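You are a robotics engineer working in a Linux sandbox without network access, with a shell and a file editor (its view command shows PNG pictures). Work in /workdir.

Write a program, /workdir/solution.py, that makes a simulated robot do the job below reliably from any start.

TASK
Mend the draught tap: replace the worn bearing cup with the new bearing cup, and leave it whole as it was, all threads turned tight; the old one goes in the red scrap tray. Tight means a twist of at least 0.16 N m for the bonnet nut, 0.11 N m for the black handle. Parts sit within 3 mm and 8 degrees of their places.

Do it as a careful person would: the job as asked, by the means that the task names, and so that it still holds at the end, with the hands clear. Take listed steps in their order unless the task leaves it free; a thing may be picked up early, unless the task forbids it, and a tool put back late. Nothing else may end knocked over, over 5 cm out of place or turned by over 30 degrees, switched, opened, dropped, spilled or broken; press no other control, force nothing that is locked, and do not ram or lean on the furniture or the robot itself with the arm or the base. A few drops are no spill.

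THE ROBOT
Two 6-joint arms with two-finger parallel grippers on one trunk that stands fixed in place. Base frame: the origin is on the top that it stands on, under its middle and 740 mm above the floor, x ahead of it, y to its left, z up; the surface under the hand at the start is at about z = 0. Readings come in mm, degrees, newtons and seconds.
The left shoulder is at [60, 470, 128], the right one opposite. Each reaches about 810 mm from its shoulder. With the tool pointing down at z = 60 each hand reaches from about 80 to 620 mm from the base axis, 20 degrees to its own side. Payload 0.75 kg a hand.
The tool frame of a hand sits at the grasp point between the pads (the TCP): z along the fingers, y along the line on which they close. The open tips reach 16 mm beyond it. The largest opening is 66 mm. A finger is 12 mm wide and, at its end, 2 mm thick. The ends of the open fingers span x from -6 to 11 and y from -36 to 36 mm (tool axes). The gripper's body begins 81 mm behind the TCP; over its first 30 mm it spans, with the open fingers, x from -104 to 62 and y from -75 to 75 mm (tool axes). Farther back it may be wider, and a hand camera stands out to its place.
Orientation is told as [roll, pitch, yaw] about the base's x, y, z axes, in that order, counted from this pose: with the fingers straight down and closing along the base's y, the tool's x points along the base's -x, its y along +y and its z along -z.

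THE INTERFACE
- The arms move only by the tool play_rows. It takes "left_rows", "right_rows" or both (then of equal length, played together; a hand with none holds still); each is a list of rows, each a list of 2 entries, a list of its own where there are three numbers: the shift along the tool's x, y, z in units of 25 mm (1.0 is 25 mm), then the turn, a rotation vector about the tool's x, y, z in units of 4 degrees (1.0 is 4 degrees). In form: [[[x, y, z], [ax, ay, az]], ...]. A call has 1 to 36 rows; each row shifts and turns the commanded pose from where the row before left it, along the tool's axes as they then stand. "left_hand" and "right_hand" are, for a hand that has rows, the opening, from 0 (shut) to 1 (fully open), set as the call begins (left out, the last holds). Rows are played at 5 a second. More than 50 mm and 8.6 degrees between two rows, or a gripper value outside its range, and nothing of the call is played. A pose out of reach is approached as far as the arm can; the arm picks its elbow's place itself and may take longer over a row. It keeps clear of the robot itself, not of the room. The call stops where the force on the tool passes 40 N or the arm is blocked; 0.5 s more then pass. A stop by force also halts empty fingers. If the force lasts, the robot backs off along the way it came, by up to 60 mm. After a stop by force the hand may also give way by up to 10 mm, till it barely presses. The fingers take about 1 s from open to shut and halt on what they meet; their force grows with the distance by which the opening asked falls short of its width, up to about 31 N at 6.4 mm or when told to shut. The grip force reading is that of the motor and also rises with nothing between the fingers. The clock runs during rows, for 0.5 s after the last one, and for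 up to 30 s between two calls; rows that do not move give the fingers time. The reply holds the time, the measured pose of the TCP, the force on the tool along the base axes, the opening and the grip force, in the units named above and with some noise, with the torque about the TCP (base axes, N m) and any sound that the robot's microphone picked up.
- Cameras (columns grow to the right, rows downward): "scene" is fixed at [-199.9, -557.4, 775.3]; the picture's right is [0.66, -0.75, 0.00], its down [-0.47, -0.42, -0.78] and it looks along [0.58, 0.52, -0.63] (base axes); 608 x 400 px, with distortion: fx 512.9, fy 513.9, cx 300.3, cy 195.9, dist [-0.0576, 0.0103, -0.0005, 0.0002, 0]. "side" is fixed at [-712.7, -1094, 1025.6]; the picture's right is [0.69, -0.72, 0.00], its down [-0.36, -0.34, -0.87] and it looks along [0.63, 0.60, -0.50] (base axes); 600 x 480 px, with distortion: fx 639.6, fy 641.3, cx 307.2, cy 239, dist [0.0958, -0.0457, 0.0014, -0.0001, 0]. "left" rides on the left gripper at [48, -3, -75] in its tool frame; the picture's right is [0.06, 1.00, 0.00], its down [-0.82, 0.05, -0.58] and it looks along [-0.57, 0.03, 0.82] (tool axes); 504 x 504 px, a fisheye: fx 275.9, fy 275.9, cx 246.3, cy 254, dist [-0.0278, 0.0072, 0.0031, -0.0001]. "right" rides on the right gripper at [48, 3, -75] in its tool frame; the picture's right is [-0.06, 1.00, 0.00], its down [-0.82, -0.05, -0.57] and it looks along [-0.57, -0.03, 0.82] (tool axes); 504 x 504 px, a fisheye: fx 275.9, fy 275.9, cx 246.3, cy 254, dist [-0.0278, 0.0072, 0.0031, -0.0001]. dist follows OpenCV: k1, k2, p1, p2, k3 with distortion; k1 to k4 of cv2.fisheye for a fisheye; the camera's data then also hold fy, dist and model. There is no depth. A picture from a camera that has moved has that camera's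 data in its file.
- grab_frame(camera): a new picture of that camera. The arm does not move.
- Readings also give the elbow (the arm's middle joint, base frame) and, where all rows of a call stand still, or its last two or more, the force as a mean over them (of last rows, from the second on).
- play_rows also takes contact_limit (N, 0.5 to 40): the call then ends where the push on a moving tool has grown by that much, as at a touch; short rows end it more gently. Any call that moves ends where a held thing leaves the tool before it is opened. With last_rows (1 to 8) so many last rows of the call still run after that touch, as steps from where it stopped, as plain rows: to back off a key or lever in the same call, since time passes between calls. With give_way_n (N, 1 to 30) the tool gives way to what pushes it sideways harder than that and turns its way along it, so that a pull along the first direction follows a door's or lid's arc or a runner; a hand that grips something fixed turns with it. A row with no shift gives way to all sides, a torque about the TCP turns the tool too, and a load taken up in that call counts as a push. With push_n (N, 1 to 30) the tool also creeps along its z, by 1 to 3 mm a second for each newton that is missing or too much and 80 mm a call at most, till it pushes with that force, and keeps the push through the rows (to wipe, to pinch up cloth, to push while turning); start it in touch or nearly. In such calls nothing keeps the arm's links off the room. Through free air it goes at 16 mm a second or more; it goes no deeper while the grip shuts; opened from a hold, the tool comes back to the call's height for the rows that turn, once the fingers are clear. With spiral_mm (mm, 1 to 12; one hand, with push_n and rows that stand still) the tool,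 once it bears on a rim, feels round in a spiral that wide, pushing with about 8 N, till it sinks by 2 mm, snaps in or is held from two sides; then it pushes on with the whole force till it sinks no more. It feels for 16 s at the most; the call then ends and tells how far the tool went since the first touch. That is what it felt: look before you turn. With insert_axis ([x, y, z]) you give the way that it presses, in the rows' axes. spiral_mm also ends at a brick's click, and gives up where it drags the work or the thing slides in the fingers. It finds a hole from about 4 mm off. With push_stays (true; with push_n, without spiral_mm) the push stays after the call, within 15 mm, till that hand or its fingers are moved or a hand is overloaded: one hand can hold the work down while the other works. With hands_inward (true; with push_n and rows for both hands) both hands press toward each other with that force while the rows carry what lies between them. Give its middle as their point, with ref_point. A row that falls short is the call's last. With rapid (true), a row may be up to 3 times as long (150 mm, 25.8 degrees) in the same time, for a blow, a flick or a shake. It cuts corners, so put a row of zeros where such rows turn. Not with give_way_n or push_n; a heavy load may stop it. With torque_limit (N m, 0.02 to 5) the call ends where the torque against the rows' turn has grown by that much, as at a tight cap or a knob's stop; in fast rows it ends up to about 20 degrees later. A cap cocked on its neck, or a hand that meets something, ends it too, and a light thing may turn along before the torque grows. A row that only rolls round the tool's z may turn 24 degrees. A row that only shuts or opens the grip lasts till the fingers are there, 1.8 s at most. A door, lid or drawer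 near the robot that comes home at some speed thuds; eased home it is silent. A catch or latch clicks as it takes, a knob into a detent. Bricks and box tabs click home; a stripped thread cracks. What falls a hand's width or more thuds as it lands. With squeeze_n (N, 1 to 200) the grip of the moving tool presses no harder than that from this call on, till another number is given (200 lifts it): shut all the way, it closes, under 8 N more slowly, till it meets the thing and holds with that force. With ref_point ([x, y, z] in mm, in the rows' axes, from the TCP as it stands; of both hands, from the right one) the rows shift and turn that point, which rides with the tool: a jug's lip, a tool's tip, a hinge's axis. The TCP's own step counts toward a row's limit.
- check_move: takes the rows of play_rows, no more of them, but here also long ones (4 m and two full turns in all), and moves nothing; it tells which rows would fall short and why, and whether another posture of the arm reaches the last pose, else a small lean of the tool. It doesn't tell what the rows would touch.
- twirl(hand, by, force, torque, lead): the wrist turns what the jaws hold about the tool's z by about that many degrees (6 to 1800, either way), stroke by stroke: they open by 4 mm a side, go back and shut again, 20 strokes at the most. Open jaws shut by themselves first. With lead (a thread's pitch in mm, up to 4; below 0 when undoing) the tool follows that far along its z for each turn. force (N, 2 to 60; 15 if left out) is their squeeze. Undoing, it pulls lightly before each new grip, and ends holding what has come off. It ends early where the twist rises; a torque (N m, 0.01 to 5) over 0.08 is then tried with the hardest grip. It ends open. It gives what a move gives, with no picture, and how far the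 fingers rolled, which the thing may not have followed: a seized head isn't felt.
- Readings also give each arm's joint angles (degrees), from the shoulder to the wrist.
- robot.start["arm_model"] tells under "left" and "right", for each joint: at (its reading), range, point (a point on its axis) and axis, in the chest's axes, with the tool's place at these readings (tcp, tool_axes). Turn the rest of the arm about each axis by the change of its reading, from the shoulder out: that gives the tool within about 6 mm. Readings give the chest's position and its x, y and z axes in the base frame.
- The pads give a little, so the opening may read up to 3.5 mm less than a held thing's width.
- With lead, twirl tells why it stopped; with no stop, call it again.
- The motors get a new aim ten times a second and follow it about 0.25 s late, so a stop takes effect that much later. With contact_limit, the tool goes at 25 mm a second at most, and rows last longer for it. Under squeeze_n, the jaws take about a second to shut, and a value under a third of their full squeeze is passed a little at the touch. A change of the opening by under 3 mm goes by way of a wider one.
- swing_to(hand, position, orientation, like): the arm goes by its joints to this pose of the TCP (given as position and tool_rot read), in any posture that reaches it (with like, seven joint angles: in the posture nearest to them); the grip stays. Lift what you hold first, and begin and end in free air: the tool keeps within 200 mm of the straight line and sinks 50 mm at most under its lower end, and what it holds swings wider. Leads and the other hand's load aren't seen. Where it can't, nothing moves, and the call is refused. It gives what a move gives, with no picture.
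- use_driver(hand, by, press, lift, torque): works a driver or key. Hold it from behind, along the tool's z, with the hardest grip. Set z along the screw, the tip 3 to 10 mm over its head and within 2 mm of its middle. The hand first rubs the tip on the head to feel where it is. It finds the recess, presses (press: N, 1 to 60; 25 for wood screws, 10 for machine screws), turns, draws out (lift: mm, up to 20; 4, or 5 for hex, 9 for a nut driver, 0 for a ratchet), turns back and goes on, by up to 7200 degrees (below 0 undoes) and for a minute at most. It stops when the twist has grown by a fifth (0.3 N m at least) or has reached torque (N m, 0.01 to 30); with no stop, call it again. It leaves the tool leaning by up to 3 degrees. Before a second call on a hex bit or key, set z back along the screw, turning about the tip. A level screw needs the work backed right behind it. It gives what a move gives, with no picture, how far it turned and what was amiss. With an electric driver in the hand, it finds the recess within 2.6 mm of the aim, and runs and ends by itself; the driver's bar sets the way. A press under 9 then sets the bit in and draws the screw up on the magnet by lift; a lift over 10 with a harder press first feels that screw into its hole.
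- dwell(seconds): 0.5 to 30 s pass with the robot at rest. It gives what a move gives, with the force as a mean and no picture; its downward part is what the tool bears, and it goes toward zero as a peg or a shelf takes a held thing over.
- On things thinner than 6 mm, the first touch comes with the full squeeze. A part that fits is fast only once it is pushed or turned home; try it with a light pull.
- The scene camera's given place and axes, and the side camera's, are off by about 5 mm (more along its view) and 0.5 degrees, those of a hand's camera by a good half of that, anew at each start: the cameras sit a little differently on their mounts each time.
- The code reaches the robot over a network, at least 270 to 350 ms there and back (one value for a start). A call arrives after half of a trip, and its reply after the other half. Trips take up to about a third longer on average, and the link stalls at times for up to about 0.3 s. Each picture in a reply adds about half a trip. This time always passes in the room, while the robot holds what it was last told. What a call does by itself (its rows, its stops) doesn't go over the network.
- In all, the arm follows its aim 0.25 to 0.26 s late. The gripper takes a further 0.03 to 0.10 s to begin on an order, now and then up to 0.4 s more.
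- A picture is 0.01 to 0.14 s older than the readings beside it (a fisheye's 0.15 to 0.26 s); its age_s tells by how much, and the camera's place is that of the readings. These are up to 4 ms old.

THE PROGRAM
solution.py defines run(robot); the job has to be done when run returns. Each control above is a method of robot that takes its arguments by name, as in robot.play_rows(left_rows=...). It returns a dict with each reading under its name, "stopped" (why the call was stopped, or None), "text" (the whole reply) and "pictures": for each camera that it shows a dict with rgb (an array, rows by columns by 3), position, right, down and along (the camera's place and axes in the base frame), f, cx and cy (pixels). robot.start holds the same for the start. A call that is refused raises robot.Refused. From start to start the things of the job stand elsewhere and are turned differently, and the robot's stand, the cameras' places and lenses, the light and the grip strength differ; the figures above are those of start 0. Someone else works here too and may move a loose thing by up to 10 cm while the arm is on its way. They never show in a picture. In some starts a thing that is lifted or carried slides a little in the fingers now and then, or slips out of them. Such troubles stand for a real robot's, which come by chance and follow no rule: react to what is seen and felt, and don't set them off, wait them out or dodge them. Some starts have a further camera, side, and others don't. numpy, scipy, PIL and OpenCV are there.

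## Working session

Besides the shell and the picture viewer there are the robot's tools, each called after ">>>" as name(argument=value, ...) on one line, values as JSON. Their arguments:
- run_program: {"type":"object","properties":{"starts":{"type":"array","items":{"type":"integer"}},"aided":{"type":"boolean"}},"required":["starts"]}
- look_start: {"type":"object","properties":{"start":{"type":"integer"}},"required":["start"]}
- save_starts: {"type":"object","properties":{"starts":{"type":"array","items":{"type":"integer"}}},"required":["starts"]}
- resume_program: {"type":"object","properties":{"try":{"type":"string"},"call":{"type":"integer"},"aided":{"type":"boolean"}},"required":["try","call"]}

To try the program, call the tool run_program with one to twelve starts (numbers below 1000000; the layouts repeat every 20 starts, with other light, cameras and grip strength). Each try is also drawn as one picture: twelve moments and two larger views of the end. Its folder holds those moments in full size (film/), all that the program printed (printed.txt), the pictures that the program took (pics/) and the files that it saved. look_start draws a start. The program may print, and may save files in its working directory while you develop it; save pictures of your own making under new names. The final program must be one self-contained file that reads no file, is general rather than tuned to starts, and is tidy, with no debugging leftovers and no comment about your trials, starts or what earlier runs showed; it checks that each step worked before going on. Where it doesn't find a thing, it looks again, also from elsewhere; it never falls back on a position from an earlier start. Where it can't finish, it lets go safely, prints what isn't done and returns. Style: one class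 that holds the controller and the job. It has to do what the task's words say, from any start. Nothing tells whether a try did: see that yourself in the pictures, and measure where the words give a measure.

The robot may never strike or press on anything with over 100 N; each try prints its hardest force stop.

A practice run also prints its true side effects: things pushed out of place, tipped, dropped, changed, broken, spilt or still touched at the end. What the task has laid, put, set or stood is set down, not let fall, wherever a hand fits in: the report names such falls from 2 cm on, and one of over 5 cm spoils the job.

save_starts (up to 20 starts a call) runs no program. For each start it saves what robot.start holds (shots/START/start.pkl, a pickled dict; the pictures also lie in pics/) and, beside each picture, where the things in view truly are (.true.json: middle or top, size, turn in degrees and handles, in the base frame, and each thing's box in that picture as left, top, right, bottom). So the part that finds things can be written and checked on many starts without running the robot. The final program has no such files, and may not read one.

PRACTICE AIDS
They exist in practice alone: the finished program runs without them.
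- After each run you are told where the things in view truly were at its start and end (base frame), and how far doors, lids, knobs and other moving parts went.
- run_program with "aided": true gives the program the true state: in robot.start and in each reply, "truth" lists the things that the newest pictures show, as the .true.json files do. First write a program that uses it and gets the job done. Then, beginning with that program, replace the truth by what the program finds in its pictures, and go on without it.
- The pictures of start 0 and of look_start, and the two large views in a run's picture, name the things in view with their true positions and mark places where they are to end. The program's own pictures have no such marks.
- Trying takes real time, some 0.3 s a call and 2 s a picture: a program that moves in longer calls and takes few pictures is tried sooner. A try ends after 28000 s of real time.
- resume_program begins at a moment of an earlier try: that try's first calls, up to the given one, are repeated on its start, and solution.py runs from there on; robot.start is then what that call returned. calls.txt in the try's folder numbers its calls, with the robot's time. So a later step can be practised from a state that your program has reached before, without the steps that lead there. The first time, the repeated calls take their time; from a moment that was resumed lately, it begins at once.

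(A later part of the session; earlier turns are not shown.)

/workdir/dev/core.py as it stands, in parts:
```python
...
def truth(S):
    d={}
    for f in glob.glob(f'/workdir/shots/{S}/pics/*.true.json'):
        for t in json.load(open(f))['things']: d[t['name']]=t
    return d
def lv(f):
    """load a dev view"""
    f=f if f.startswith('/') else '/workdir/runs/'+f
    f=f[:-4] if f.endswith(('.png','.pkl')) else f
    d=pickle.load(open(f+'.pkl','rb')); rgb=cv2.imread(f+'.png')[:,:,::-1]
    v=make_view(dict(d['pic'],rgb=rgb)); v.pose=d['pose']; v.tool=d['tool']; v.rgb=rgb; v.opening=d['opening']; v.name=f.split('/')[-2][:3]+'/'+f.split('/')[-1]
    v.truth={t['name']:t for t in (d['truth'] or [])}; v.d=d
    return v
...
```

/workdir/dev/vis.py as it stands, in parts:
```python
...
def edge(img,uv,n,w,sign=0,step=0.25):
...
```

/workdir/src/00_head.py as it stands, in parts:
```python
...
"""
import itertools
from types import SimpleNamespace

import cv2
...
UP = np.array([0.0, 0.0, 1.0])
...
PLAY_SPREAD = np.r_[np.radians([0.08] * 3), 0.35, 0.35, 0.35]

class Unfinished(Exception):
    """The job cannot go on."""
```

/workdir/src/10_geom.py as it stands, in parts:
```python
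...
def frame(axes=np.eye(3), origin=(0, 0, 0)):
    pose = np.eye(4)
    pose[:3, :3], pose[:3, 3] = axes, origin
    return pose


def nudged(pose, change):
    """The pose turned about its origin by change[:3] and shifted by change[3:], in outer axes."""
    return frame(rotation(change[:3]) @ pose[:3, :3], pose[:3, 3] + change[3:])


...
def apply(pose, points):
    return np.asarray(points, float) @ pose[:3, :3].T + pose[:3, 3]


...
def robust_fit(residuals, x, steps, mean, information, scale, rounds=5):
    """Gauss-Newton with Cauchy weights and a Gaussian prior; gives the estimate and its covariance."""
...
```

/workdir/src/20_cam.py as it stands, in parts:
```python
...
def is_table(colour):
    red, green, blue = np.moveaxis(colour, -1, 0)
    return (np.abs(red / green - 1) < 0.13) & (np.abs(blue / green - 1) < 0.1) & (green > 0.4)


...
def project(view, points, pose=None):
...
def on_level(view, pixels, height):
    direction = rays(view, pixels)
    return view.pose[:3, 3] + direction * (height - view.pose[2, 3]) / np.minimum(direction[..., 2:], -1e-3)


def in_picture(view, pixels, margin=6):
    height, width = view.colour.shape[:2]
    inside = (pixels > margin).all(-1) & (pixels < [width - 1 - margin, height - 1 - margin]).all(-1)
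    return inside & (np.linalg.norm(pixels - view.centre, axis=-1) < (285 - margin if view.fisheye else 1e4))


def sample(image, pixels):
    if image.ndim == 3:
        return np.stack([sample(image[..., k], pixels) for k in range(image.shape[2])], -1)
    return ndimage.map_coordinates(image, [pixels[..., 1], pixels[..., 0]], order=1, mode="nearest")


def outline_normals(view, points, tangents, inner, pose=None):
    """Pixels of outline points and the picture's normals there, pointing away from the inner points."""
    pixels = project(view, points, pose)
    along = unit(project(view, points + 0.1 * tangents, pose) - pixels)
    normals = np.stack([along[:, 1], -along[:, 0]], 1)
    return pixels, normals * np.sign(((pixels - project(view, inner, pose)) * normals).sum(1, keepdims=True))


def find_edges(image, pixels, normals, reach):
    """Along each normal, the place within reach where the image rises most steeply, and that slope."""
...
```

View /workdir/dev/a.png

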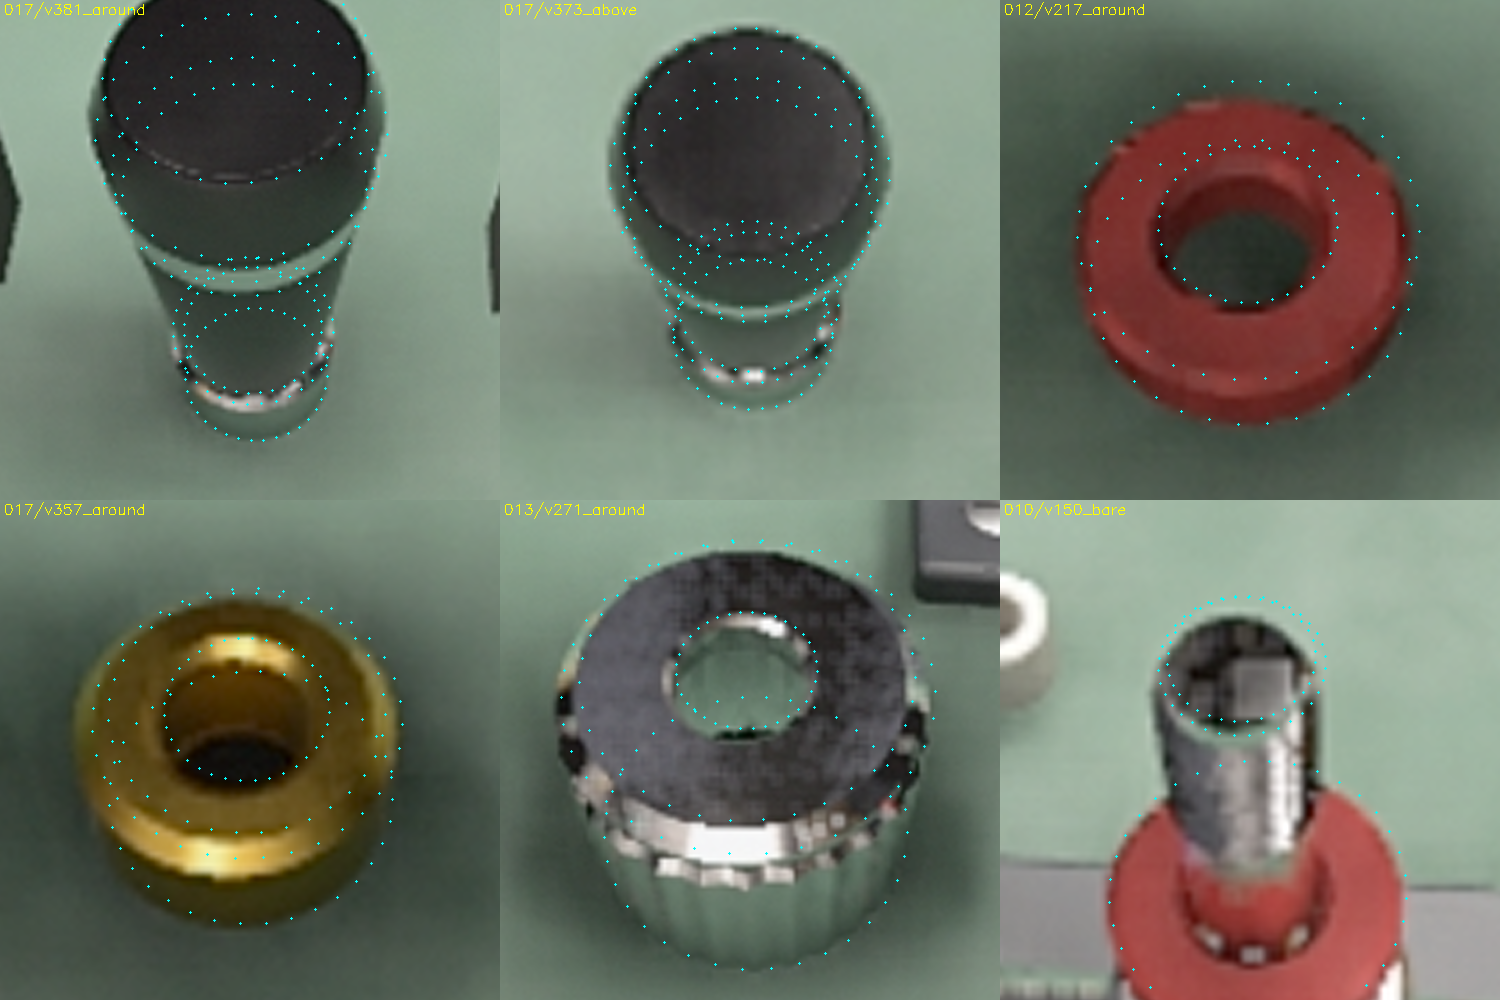

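```bash
cd /workdir && python3 - <<'EOF'
s=open('src/00_head.py').read()
i=s.index('\n\nclass Unfinished')
s=s[:i]+'''
# The parts, with heights counted from their foot. seat: the foot's height in the whole tap. grip: the
# TCP's height. rims: (radius, height, bearing from the camera, half width) of the arcs that show as edges.
# tint: bounds on red / green, blue / green and green, with the table's colour as 1.
Part = namedtuple("Part", "name radius height bore seat grip rims tint")
CUP_RIMS = ((9, 16.6, 180, 85), (5.3, 17, 0, 70), (9, 0.4, 0, 80))
NEW_CUP = Part("new bearing cup", 9, 17, 5.3, 95, 26.5, CUP_RIMS, ((1.05, 1.75), (0.95, 1.6), (0.8, 9)))
WORN_CUP = Part("worn bearing cup", 9, 17, 5.3, 95, 26.5, CUP_RIMS, ((1.5, 2.7), (0.35, 0.95), (0.1, 9)))
WASHER = Part("friction washer", 11, 7, 6, 112, 18, ((11, 6.5, 180, 85), (5.9, 7, 0, 70), (11, 0.4, 0, 80)),
              ((2.4, 99), (0.85, 9), (0, 9)))
NUT = Part("bonnet nut", 17, 31, 6.5, 93, 24, ((14.3, 31, 0, 180), (6.3, 31, 0, 180)),
           ((1.1, 1.7), (1.05, 2), (0.08, 9)))
COLLAR = Part("brass collar", 10, 12, 5.5, 124, 18.5, ((10, 10.8, 180, 85), (5.5, 12, 0, 70), (10, 0.5, 0, 80)),
              ((1.1, 2.7), (0, 0.65), (0.1, 9)))
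HANDLE = Part("black handle", 13, 75, 0, 137, 52,
              ((11, 75, 180, 75), (12.3, 60, 0, 60), (11.9, 56, 0, 60), (9, 18, 0, 60)), ((0.9, 2), (0.9, 2), (0, 0.45)))
STEM = Part("lever", 4.75, 150, 0, 0, 0, ((4.3, 150, 180, 100),), None)
'''+s[i:]
s=s.replace("import itertools\n","import itertools\nfrom collections import namedtuple\n")
open('src/00_head.py','w').write(s)
EOF
cat > src/25_parts.py <<'EOF'


# ---------------------------------------------------------------- the parts

def circle(radius, height, angles):
    return np.stack([radius * np.cos(angles), radius * np.sin(angles), height + 0 * angles], -1)


def has_tint(colour, tint):
    red, green, blue = np.moveaxis(colour, -1, 0)
    return np.all([(low < value) & (value < high)
                   for value, (low, high) in zip((red / green, blue / green, green), tint)], 0)


def rim_points(part, pose, eye):
    """Points on the rims that show from the eye, and their tangents, in the part's own frame."""
    x, y, _ = apply(np.linalg.inv(pose), eye)
    points = []
    for radius, height, bearing, half in part.rims:
        if bearing == 0 and height < part.height:
            half = min(half, np.degrees(np.arccos(min(1, 1.3 * part.radius / np.hypot(x, y)))))
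        angles = np.arctan2(y, x) + np.radians(bearing + np.linspace(-half, half, int(half * radius / 30)))
        points += list(circle(radius, height, angles))
    return np.array(points), np.cross(UP, points)


def fit_part(view, part, pose, spread, trials, shown=None):
    """Lay the part's rims over the picture's edges: first the best of some trial changes of its pose, then
    a fit within the spread. Gives the new pose and the share of the rims that lie on an edge."""
    points, tangents = rim_points(part, pose, view.pose[:3, 3])
    if shown is not None:
        visible = shown(apply(pose, points))
        points, tangents = points[visible], tangents[visible]

    def outline(change):
        placed = nudged(pose, change)
        return outline_normals(view, apply(placed, points), tangents @ placed[:3, :3].T, apply(placed, points * UP))
    _, normals = outline(np.zeros(6))
    arms = points @ pose[:3, :3].T
    tried = project(view, pose[:3, 3] + arms + np.cross(trials[:, None, :3], arms) + trials[:, None, 3:])
    steps = np.linalg.norm(sample(view.colour, tried + 1.3 * normals) - sample(view.colour, tried - 1.3 * normals), axis=-1)
    change = trials[(np.sqrt(np.minimum(steps, 0.6)).mean(1) - 0.003 * ((trials / spread) ** 2).sum(1)).argmax()]
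    for reach in (2, 1.5):
        pixels, normals = outline(change)
        found, slopes = find_edges(view.colour, pixels, normals, reach)
        good = (slopes > 0.035) & in_picture(view, pixels)

        def misses(trial):
            return ((project(view, apply(nudged(pose, trial), points)) - found) * normals).sum(1)[good] / 0.6
        change, _ = robust_fit(misses, change, PLAY_SPREAD / 10, 0, np.diag(spread ** -2.0), 1)
    return nudged(pose, change), (np.abs(misses(change)) < 1.3).sum() / len(points)


def fit_upright(view, part, foot, reach=3.0):
    """Where an upright part's foot is, near a guess at the right height, and the fit's support."""
    shifts = np.mgrid[-1:1:15j, -1:1:15j].reshape(2, -1).T * reach
    spread = np.r_[0.003, 0.003, 0.003, reach, reach, 0.3]
    pose, support = fit_part(view, part, frame(origin=foot), spread, np.pad(shifts, ((0, 0), (3, 1))))
    return pose[:3, 3], support


def fit_held(view, part, expected, opening):
    """A held part's pose in the tool's frame, near the expected one, and the fit's support."""
    own = SimpleNamespace(**{**vars(view), "pose": np.linalg.inv(view.tool) @ view.pose})
    tilt, ahead, along = np.mgrid[-0.18:0.18:7j, -5:5:21j, -6:6:13j].reshape(3, -1)
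    lever = -expected[2, 3]
    trials = np.c_[0 * tilt, tilt, 0 * tilt, ahead - tilt * lever, 0 * tilt, along]
    spread = np.r_[0.01, 0.06, 0.003, 2 + 0.04 * abs(lever), 0.4, 2]
    return fit_part(own, part, expected, spread, trials, lambda points: np.abs(points[:, 1]) < 0.44 * opening)


def spot_part(view, part, near, reach, level=0.0):
    """The likeliest foot of the part, standing upright within reach of a point, and a score up to 1."""
    tinted = has_tint(view.colour, part.tint)
    if part is NEW_CUP or part is NUT:
        tinted |= (view.colour > 0.95 * view.white).sum(2) >= 2
    ground = is_table(view.colour) if level == 0 else ~tinted
    rows, columns = np.nonzero(ndimage.binary_closing(tinted, iterations=2 + int(part.bore)))
    tops = on_level(view, np.c_[columns, rows], level + part.height)
    feet = np.unique(np.round(tops[np.linalg.norm(tops[:, :2] - near[:2], axis=1) < reach, :2] / 2), axis=0) * 2
    if len(feet) == 0:
        return None, 0
    feet = np.c_[feet, np.full(len(feet), level)]
    around = np.linspace(0, 2 * np.pi, 14, endpoint=False)
    away = np.arctan2(*(feet - view.pose[:3, 3]).T[1::-1])[:, None]
    half = np.linspace(-1.5, 1.5, 7)

    def share(mask, offsets):
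        pixels = project(view, feet[:, None] + offsets)
        return (sample(mask.astype(np.float32), pixels) * in_picture(view, pixels, 2)).mean(1)
    face = share(tinted, circle(part.bore + 0.55 * (0.85 * part.radius - part.bore), part.height, around))
    beyond = share(ground, circle(part.radius + 5, part.height, away + half))
    before = share(ground, circle(part.radius + 5, 0, away + np.pi + half))
    scores = face ** 2 * (0.25 + 0.75 * beyond) * (0.25 + 0.75 * before)
    best = scores > scores.max() - 0.04
    best &= np.linalg.norm(feet - feet[scores.argmax()], axis=1) < 8
    return feet[best].mean(0), scores.max()
EOF
sed -i 's/return (np.abs(red \/ green - 1) < 0.13) & (np.abs(blue \/ green - 1) < 0.1) & (green > 0.4)/return (np.abs(red \/ green - 1) < 0.14) \& (np.abs(blue \/ green - 1) < 0.1) \& (green > 0.3)/' src/20_cam.py
cat > dev/q3.py <<'EOF'
from core import *
import time
PARTS=[NEW_CUP,WORN_CUP,WASHER,NUT,COLLAR,HANDLE]
fs=sorted(glob.glob('/workdir/runs/0[01]*/v*.pkl'))
res={p.name:[] for p in PARTS}
for f in fs:
    v=lv(f)
    for P in PARTS:
        t=v.truth.get(P.name)
        if not t or t['foot_top_z'][0]>0.5 or t['tilt']>0: continue
        c=np.array(t['centre'])-[345,70,0]; c[2]=0; px=project(v,c+[0,0,P.height/2]); d=np.linalg.norm(c-v.pose[:3,3])
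        if not in_picture(v,px,25) or d>330: continue
        t0=time.time(); foot,sc=spot_part(v,P,c,130)
        if foot is None: print(v.name,P.name,'none',px.round(),round(d)); continue
        e0=(foot-c)[:2]
        f2,sup=fit_upright(v,P,foot)
        print(v.name,P.name,px.round(),'d',round(d),'score %.2f'%sc,e0.round(1),(f2-c).round(1),'sup %.2f'%sup,'%.2fs'%(time.time()-t0))
EOF
cd dev; python3 q3.py | sort -k2,3 -s | cut -c1-150 | awk '{k=$2 $3; n[k]++; if(n[k]<=22) print}'
```

```text
008/v071_down black handle [253. 209.] d 144 score 0.68 [-1.8  0.9] [-1.5  1.2  0.1] sup 0.74 0.38s
008/v074_left black handle [242. 168.] d 199 score 1.00 [-3.2  0.8] [-0.3  1.2 -0.2] sup 0.63 0.22s
009/v092_over black handle [418. 241.] d 153 score 0.68 [-16. -86.] [-13.6 -83.1   0.1] sup 0.08 0.27s
009/v094_down black handle [454. 288.] d 130 score 0.51 [-15. -92.] [-15.7 -91.1  -0.1] sup 0.14 0.38s
009/v097_left black handle [413. 249.] d 148 score 0.79 [-21. -41.] [-20.5 -39.3  -0. ] sup 0.12 0.28s
017/v349_above black handle [396. 209.] d 186 score 0.74 [  -2. -108.] [   0.7 -111.8    0. ] sup 0.08 0.23s
017/v357_around black handle [448. 288.] d 134 score 0.66 [-35. -60.] [-32.9 -59.5  -0. ] sup 0.12 0.23s
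017/v373_above black handle [252. 158.] d 207 score 1.00 [-3.8 -0.2] [ 0.1  0.1 -0.2] sup 0.66 0.21s
017/v381_around black handle [256. 206.] d 147 score 1.00 [-3.5 -1.2] [-1.   0.2  0.2] sup 0.71 0.30s
010/v139_down bonnet nut [256. 230.] d 107 score 0.57 [68.  6.] [68.1  4.2 -0. ] sup 0.16 0.32s
010/v142_left bonnet nut [243. 197.] d 138 score 0.92 [-5. -2.] [-1.3  0.4 -0. ] sup 0.80 0.21s
010/v150_bare bonnet nut [ 77. 122.] d 264 score 1.00 [2.1 0.4] [0.3 0.2 0.3] sup 0.88 0.15s
010/v152_bare bonnet nut [ 54. 168.] d 233 score 1.00 [5. 1.] [0.6 0.7 0.3] sup 0.84 0.20s
010/v154_bare bonnet nut [ 43. 197.] d 221 score 0.92 [5. 2.] [0.6 0.9 0.2] sup 0.84 0.21s
011/v182_over bonnet nut [ 77. 110.] d 147 score 1.00 [-0.5  3.5] [-0.6  1.8  0.1] sup 0.92 0.24s
011/v184_down bonnet nut [ 25. 127.] d 117 score 0.48 [53.  6.] [54.5  7.8 -0. ] sup 0.07 0.22s
011/v187_left bonnet nut [ 62. 121.] d 147 score 1.00 [0.4 3.2] [-0.3  1.8  0.1] sup 0.86 0.19s
012/v211_above bonnet nut [114.  96.] d 176 score 0.98 [1.5 2.5] [-0.4  1.6  0.6] sup 0.93 0.16s
012/v217_around bonnet nut [ 29. 122.] d 120 score 0.35 [ 1. 12.] [-1.2  9.8  0. ] sup 0.22 0.20s
012/v233_above bonnet nut [323. 227.] d 194 score 0.81 [-14.4 -15.4] [-12.1 -13.7   0.1] sup 0.63 0.21s
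012/v239_around bonnet nut [285. 250.] d 116 score 0.74 [-2. -4.] [-1.1 -0.4  0.1] sup 0.40 0.22s
012/v242_held bonnet nut [334.  77.] d 288 score 1.00 [ 1.5 -0.9] [ 0.2 -0.7  0.2] sup 0.93 0.18s
012/v250_down bonnet nut [351.  51.] d 257 score 0.86 [ 1. -5.] [ 0.4 -0.9  0.2] sup 0.89 0.15s
012/v260_x bonnet nut [233. 260.] d 292 score 0.39 [  59. -115.] [  57.8 -113.     0. ] sup 0.21 0.31s
013/v264_above bonnet nut [254. 169.] d 173 score 0.98 [-4.  3.] [-0.4  0.4 -0.2] sup 0.73 0.19s
013/v271_around bonnet nut [257. 225.] d 111 score 0.74 [-6.  1.] [-3.9  1.1  0.3] sup 0.43 0.22s
009/v094_down brass collar [254. 221.] d 104 score 0.61 [-4.  1.] [-0.9  1.4 -0.6] sup 0.48 0.07s
009/v097_left brass collar [241. 198.] d 128 score 1.00 [-1.7  1. ] [-0.6  1.1 -0.1] sup 0.66 0.07s
009/v111_st brass collar none [386. 305.] 318
009/v118_st brass collar [383. 307.] d 319 score 0.01 [5.9 5.2] [ 4.2 -0.5 -0. ] sup 0.20 0.06s
009/v125_st brass collar [385. 306.] d 319 score 0.00 [116.  57.] [117.6  52.2  -0.1] sup 0.30 0.06s
009/v132_st brass collar [385. 305.] d 320 score 0.00 [8. 5.] [ 7.8 -0.  -0. ] sup 0.15 0.06s
010/v137_over brass collar [405. 123.] d 149 score 0.68 [ 0. -5.] [-0.9 -4.1  0. ] sup 0.47 0.06s
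010/v139_down brass collar [445. 139.] d 123 score 1.00 [-0.2 -3. ] [-0.1 -0.3 -0.3] sup 0.62 0.06s
010/v142_left brass collar [395. 124.] d 149 score 0.66 [-3. -3.] [-0.4 -0.1 -0.3] sup 0.82 0.06s
012/v233_above brass collar [376. 111.] d 183 score 0.54 [ 0. -5.] [ 0.4 -3.7 -0.1] sup 0.48 0.06s
013/v286_x brass collar [265. 346.] d 328 score 0.74 [ 5.  -2.3] [ 1.1 -0.2 -0. ] sup 0.73 0.06s
013/v291_x brass collar [294. 343.] d 327 score 0.66 [10. -6.] [ 5.7 -2.9  0.1] sup 0.32 0.04s
013/v296_x brass collar [293. 343.] d 327 score 0.67 [ 7.  -4.3] [ 1.4  0.3 -0. ] sup 0.62 0.04s
017/v349_above brass collar [265. 165.] d 166 score 1.00 [-1.  0.] [-0.2  0.4  0.1] sup 0.77 0.06s
017/v357_around brass collar [256. 220.] d 108 score 1.00 [-3.  1.] [-0.7  0.7 -0.3] sup 0.70 0.06s
011/v187_left friction washer [238. 197.] d 134 score 1.00 [-2.  0.] [-0.6  0.3 -0.4] sup 0.94 0.07s
011/v189_cup friction washer [367.  53.] d 291 score 1.00 [ 0.3 -1.7] [-0.  -0.6 -0. ] sup 0.88 0.07s
011/v192_cup friction washer [389.  43.] d 258 score 1.00 [ 0.8 -1.6] [-0.1 -0.6 -0.1] sup 0.97 0.07s
011/v199_up friction washer [369.  50.] d 298 score 1.00 [ 0.8 -1.6] [ 0.1 -0.7 -0. ] sup 0.96 0.07s
011/v204_tr friction washer [380.  45.] d 282 score 1.00 [ 0.8 -1.6] [-0.  -0.6 -0. ] sup 0.96 0.07s
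011/v212_tr friction washer [388.  43.] d 260 score 1.00 [ 0.3 -1.7] [ 0.1 -0.6 -0.1] sup 0.97 0.07s
011/v220_tr friction washer [388.  42.] d 262 score 1.00 [ 0.3 -1.7] [ 0.1 -0.8 -0.1] sup 0.96 0.07s
011/v225_tr friction washer [381.  44.] d 281 score 1.00 [ 0.3 -1.7] [-0.  -0.6 -0.1] sup 0.95 0.07s
011/v233_tr friction washer [381.  42.] d 282 score 1.00 [ 0.8 -1.6] [-0.  -0.5 -0. ] sup 0.93 0.07s
011/v238_tr friction washer [391.  46.] d 260 score 1.00 [ 1. -2.] [ 0.  -0.6 -0.1] sup 0.97 0.07s
012/v211_above friction washer [257. 163.] d 167 score 1.00 [-0.9  0.3] [ 0.1  0.7 -0.2] sup 0.76 0.07s
012/v217_around friction washer [254. 219.] d 105 score 1.00 [-1.3  1.3] [-0.   1.  -0.7] sup 0.56 0.07s
005/v023_at new bearing cup [152. 189.] d 293 score 0.96 [-52. -44.] [-54.1 -42.4  -0. ] sup 0.03 0.16s
006/v031_st new bearing cup [225.  29.] d 282 score 1.00 [-1.3  0.7] [-0.9  0.4 -0. ] sup 0.63 0.13s
006/v041_st new bearing cup [223.  28.] d 284 score 0.97 [-1.  1.] [-1.   0.5 -0.1] sup 0.65 0.14s
007/v048_st new bearing cup [223.  28.] d 285 score 1.00 [-1.3  0.7] [-1.   0.4 -0. ] sup 0.65 0.13s
007/v055_st new bearing cup [223.  28.] d 285 score 1.00 [-2.  0.] [-1.   0.4 -0.1] sup 0.63 0.14s
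007/v062_st new bearing cup [227.  27.] d 285 score 1.00 [-1.  0.] [-0.9  0.5 -0.1] sup 0.67 0.19s
007/v065_up new bearing cup [229.  33.] d 325 score 1.00 [-1.  1.] [-1.   0.4 -0.1] sup 0.70 0.14s
008/v077_stem new bearing cup [150. 196.] d 295 score 0.78 [ -78. -104.] [ -79.8 -106.3    0. ] sup 0.03 0.15s
008/v079_stem new bearing cup [144. 205.] d 270 score 1.00 [-126.    18.7] [-126.    18.7    0. ] sup 0.00 0.18s
008/v081_stem new bearing cup [134. 217.] d 253 score 1.00 [-85.3 -57.3] [-85.3 -57.3   0. ] sup 0.00 0.19s
008/v084_shut new bearing cup [133. 221.] d 247 score 0.65 [-127.   20.] [-127.   20.    0.] sup 0.00 0.15s
008/v086_pull new bearing cup [132. 221.] d 247 score 0.41 [-100.   -2.] [-102.8   -6.     0. ] sup 0.02 0.14s
009/v086_shut new bearing cup [138. 209.] d 257 score 1.00 [-1.3  0.7] [-0.8  0.3 -0.1] sup 0.85 0.13s
009/v088_pull new bearing cup [139. 207.] d 265 score 1.00 [-2.  1.] [-0.9  0.4 -0.1] sup 0.90 0.11s
009/v090_up new bearing cup [150. 192.] d 293 score 1.00 [-1.  0.] [-0.9  0.4 -0.1] sup 0.90 0.11s
009/v102_nut new bearing cup [143. 204.] d 263 score 1.00 [-102.4   -2.2] [-102.4   -2.2    0. ] sup 0.00 0.19s
009/v107_nut new bearing cup [131. 220.] d 236 score 1.00 [-128.  -17.] [-130.3  -21.3    0. ] sup 0.02 0.20s
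010/v137_over new bearing cup [120. 381.] d 306 score 0.42 [24. 80.] [26.1 77.3  0.1] sup 0.51 0.10s
010/v139_down new bearing cup [113. 407.] d 294 score 0.31 [113.  54.] [109.   59.5  -0.1] sup 0.43 0.09s
010/v142_left new bearing cup [116. 384.] d 308 score 0.46 [123.3 -19.3] [122.4 -20.6   0. ] sup 0.39 0.11s
010/v144_bare new bearing cup [154. 190.] d 299 score 1.00 [-97. -14.] [-96.2  -9.4  -0. ] sup 0.03 0.16s
010/v146_bare new bearing cup [144. 203.] d 265 score 1.00 [-126.    17.1] [-126.    17.1    0. ] sup 0.00 0.20s
```

```bash
cd /workdir; ls; ls src dev runs; wc -l src/* dev/*.py; cat src/00_head.py src/10_geom.py
```

```text
dev
pics
runs
shots
solution.py
src
start0
dev:
X1.pkl
a.png
b.png
ba1.py
base.py
build.sh
cal0.pkl
cal1.py
cal2.py
cal5.pkl
core.py
e1.py
f1.py
f2.py
f3.py
g1.py
hooks.py
kin.py
lay.py
mos.py
o1.py
q1.py
q2.py
q3.py
scenes.png
t1.py
t2.py
t3.py
vis.py
x1.py
x2.py

runs:
002_start0
003_start0
004_start0
004_start5
005_start0
006_start0
007_start0
008_start0
009_start0
010_start0
011_start0
012_start0
013_start0
014_start0
015_start0
016_start0
017_start0
018_start0

src:
00_head.py
10_geom.py
20_cam.py
25_parts.py
30_arm.py
   55 src/00_head.py
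  165 src/10_geom.py
  249 src/20_cam.py
   97 src/25_parts.py
  102 src/30_arm.py
   69 dev/ba1.py
   36 dev/base.py
   49 dev/cal1.py
   76 dev/cal2.py
   35 dev/core.py
   21 dev/e1.py
   18 dev/f1.py
   13 dev/f2.py
   51 dev/f3.py
   15 dev/g1.py
   95 dev/hooks.py
   29 dev/kin.py
    2 dev/lay.py
   19 dev/mos.py
    9 dev/o1.py
   15 dev/q1.py
    9 dev/q2.py
   17 dev/q3.py
   26 dev/t1.py
   19 dev/t2.py
   40 dev/t3.py
   65 dev/vis.py
   12 dev/x1.py
   60 dev/x2.py
 1468 total
"""Replace the bearing cup of the draught tap.

All lengths are in mm. Work is planned in the bench frame: its origin is on the table under the
lever, x runs from the spout to the back plate, z is up. Each arm keeps a Kalman estimate of its
own errors (joint offsets, sag, camera mount, place of the bench) from pictures of the tap's plate.
"""
import itertools
from collections import namedtuple
from types import SimpleNamespace

import cv2
import numpy as np
from scipy import ndimage
from scipy.spatial.transform import Rotation

HANDS = ("left", "right")
JOINTS = [0, 1, 3, 4, 5, 6]
UP = np.array([0.0, 0.0, 1.0])
FINGERS_DOWN = np.diag([-1.0, 1.0, -1.0])
STILL = [[0, 0, 0], [0, 0, 0]]
FULL_OPENING = 66.0
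TIP = 16.4

# The tap's stand, in the bench frame.
PLATE = (-55.3, 75.3, -55.3, 55.3, 5.0)
BACK_PLATE = (58.0, 66.0, -26.0, 26.0, 91.0)
SCREWS = np.array([[-44.3, -44, 5.0], [-44.3, 44, 5.0], [62.7, 44, 5.0], [62.7, -44, 5.0]])

# An arm's errors: joint offsets, camera mount, sag per N m, and the base's place on the bench.
OFFSETS, MOUNT, SAG, BASE = slice(0, 6), slice(6, 12), slice(12, 16), slice(16, 22)
ERROR_SPREAD = np.r_[np.radians([1, 1, 1, 2.5, 2.5, 4]), np.radians([0.45] * 3), 2.5, 2.5, 4,
                     np.radians([0.2, 0.2, 0.4, 0.4]), np.radians([0.3, 0.3, 4]), 30, 30, 5]
PLAY_SPREAD = np.r_[np.radians([0.08] * 3), 0.35, 0.35, 0.35]


# The parts, with heights counted from their foot. seat: the foot's height in the whole tap. grip: the
# TCP's height. rims: (radius, height, bearing from the camera, half width) of the arcs that show as edges.
# tint: bounds on red / green, blue / green and green, with the table's colour as 1.
Part = namedtuple("Part", "name radius height bore seat grip rims tint")
CUP_RIMS = ((9, 16.6, 180, 85), (5.3, 17, 0, 70), (9, 0.4, 0, 80))
NEW_CUP = Part("new bearing cup", 9, 17, 5.3, 95, 26.5, CUP_RIMS, ((1.05, 1.75), (0.95, 1.6), (0.8, 9)))
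WORN_CUP = Part("worn bearing cup", 9, 17, 5.3, 95, 26.5, CUP_RIMS, ((1.5, 2.7), (0.35, 0.95), (0.1, 9)))
WASHER = Part("friction washer", 11, 7, 6, 112, 18, ((11, 6.5, 180, 85), (5.9, 7, 0, 70), (11, 0.4, 0, 80)),
              ((2.4, 99), (0.85, 9), (0, 9)))
NUT = Part("bonnet nut", 17, 31, 6.5, 93, 24, ((14.3, 31, 0, 180), (6.3, 31, 0, 180)),
           ((1.1, 1.7), (1.05, 2), (0.08, 9)))
COLLAR = Part("brass collar", 10, 12, 5.5, 124, 18.5, ((10, 10.8, 180, 85), (5.5, 12, 0, 70), (10, 0.5, 0, 80)),
              ((1.1, 2.7), (0, 0.65), (0.1, 9)))
HANDLE = Part("black handle", 13, 75, 0, 137, 52,
              ((11, 75, 180, 75), (12.3, 60, 0, 60), (11.9, 56, 0, 60), (9, 18, 0, 60)), ((0.9, 2), (0.9, 2), (0, 0.45)))
STEM = Part("lever", 4.75, 150, 0, 0, 0, ((4.3, 150, 180, 100),), None)


class Unfinished(Exception):
    """The job cannot go on."""

# ---------------------------------------------------------------- geometry

def rotation(vector):
    return cv2.Rodrigues(np.asarray(vector, float))[0]


def rotvec(matrix):
    return Rotation.from_matrix(matrix).as_rotvec()


def frame(axes=np.eye(3), origin=(0, 0, 0)):
    pose = np.eye(4)
    pose[:3, :3], pose[:3, 3] = axes, origin
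    return pose


def nudged(pose, change):
    """The pose turned about its origin by change[:3] and shifted by change[3:], in outer axes."""
    return frame(rotation(change[:3]) @ pose[:3, :3], pose[:3, 3] + change[3:])


def difference(pose, other):
    """The change that nudges other onto pose."""
    return np.r_[rotvec(pose[:3, :3] @ other[:3, :3].T), pose[:3, 3] - other[:3, 3]]


def apply(pose, points):
    return np.asarray(points, float) @ pose[:3, :3].T + pose[:3, 3]


def unit(vectors):
    return vectors / (np.linalg.norm(vectors, axis=-1, keepdims=True) + 1e-12)


def square_up(matrix):
    u, _, v = np.linalg.svd(np.asarray(matrix, float))
    return u @ v


def upright(point, yaw):
    """A tool pose with the fingers straight down."""
    return frame(rotation(UP * np.radians(yaw)) @ FINGERS_DOWN, point)


def jacobian(function, x, steps):
    base = function(x)
    return np.stack([(function(x + step) - base) / step.sum() for step in np.diag(steps)], -1)


def robust_fit(residuals, x, steps, mean, information, scale, rounds=5):
    """Gauss-Newton with Cauchy weights and a Gaussian prior; gives the estimate and its covariance."""
    for _ in range(rounds):
        r, slope = residuals(x), jacobian(residuals, x, steps)
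        weighted = slope.T / (1 + (r / scale) ** 2)
        covariance = np.linalg.inv(weighted @ slope + information)
        x = x - covariance @ (weighted @ r + information @ (x - mean))
    return x, covariance


def rectangle(x0, x1, y0, y1, z, spacing):
    """Points on a level rectangle's sides, clear of its corners, with their outward normals."""
    points, normals = [], []
    corners = np.array([[x0, y0, z], [x1, y0, z], [x1, y1, z], [x0, y1, z], [x0, y0, z]], float)
    for a, b in zip(corners, corners[1:]):
        length, along = np.linalg.norm(b - a), unit(b - a)
        for s in np.linspace(4, length - 4, int(length / spacing)):
            points.append(a + s * along)
            normals.append(np.cross(along, UP))
    return np.array(points), np.array(normals)


# ---------------------------------------------------------------- arm model

def make_arm(start, hand):
    model, chest = start["arm_model"][hand], np.array(start["chest position"], float)
    side = 1 if hand == "left" else -1
    camera_axes = [[0.0599 * side, -0.8167, -0.574], [0.9982, 0.0491 * side, 0.0344 * side], [0, -0.575, 0.8181]]
    return SimpleNamespace(
        name=hand, side=side,
        zero=np.radians(np.array(model["at"])[JOINTS]),
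        limits=np.radians(np.array(model["range"])[JOINTS]),
        points=np.array(model["point"])[JOINTS] + chest,
        axes=unit(np.array(model["axis"])[JOINTS]),
        home=frame(square_up(np.transpose(model["tool_axes"])), np.array(model["tcp"]) + chest),
        camera=frame(square_up(camera_axes), [47.7, -3.0 * side, -75.4]),
        bench=np.eye(4), errors=np.zeros(len(ERROR_SPREAD)), covariance=np.diag(ERROR_SPREAD ** 2),
        joints=np.radians(np.array(start[hand + "_joint angles"])[JOINTS]))


def forward(arm, joints):
    """The tool pose at these joint angles, and a point and the axis of each joint."""
    pose, points, axes = np.eye(4), [], []
    for point, axis, angle in zip(arm.points, arm.axes, joints - arm.zero):
        points.append(apply(pose, point))
        axes.append(pose[:3, :3] @ axis)
        turn = rotation(axis * angle)
        pose = pose @ frame(turn, point - turn @ point)
    return pose @ arm.home, np.array(points), np.array(axes)


def inverse(arm, pose, guess):
    """The joint angles near guess that reach the pose, or None."""
    joints = np.array(guess, float)
    for _ in range(40):
        reached, points, axes = forward(arm, joints)
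        miss = difference(pose, reached)
        if np.abs(miss[:3]).max() < 1e-6 and np.abs(miss[3:]).max() < 1e-3:
            return joints
        slope = np.vstack([axes.T, np.cross(axes, reached[:3, 3] - points).T])
        step = np.linalg.lstsq(slope, miss, rcond=None)[0]
        joints += step / max(1, np.abs(step).max() / 0.3)
    return None


def joint_errors(arm, joints, errors):
    """How far the true joint angles lie from the read ones: fixed offsets plus sag under weight."""
    pose, points, axes = forward(arm, joints)
    centres = np.array([points[1] + points[2], points[2] + points[4], points[4] + pose[:3, 3]]) / 2
    weights = np.outer([-0.008, -0.007, -0.010], UP)
    loads = [np.cross(centres[k:] - points[j], weights[k:]).sum(0) @ axes[j]
             for j, k in ((1, 0), (2, 1), (3, 2), (4, 2))]
    return errors[OFFSETS] + np.r_[0, errors[SAG] * loads, 0]


def base_pose(arm, errors):
    return frame(rotation(errors[BASE][:3]), errors[BASE][3:]) @ arm.bench


def true_tool(arm, joints, errors):
    return base_pose(arm, errors) @ forward(arm, joints + joint_errors(arm, joints, errors))[0]


def true_camera(arm, joints, errors):
    return true_tool(arm, joints, errors) @ nudged(arm.camera, errors[MOUNT])


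def joints_for(arm, pose, guess):
    """The joint readings at which the tool truly has this bench pose, or None."""
    joints = inverse(arm, np.linalg.inv(base_pose(arm, arm.errors)) @ pose, guess)
    return None if joints is None else joints - joint_errors(arm, joints, arm.errors)


def learn(arm, slope, prior, change, posterior):
    """Fold a fit of some quantities that depend on the errors into the arm's estimate."""
    gain = arm.covariance @ slope.T @ np.linalg.inv(prior)
    arm.errors = arm.errors + gain @ change
    covariance = arm.covariance - gain @ (prior - posterior) @ gain.T
    arm.covariance = (covariance + covariance.T) / 2



def line(start, end, pace):
    """Poses from just after start to end, pace mm and 8 degrees apart at most."""
    change = difference(end, start)
    count = int(np.ceil(max(1, np.linalg.norm(change[3:]) / pace, np.degrees(np.linalg.norm(change[:3])) / 8)))
    return [nudged(start, change * (k + 1) / count) for k in range(count)]


def shrinking_spiral(arm, aim, rows=14):
    """Aims that shake the joints' friction out, so that the tool comes to rest close to the aim."""
    outward = unit((aim[:3, 3] - arm.points[1]) * [1, 1, 0])
    across = 5 * np.cross(UP, outward) + 8 * UP
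    return [nudged(aim, np.r_[0, 0, 0, (6 * outward * np.cos(k * np.pi / 2) + across * np.sin(k * np.pi / 2)) * (1 - k / rows)])
            for k in range(rows + 1)]
```

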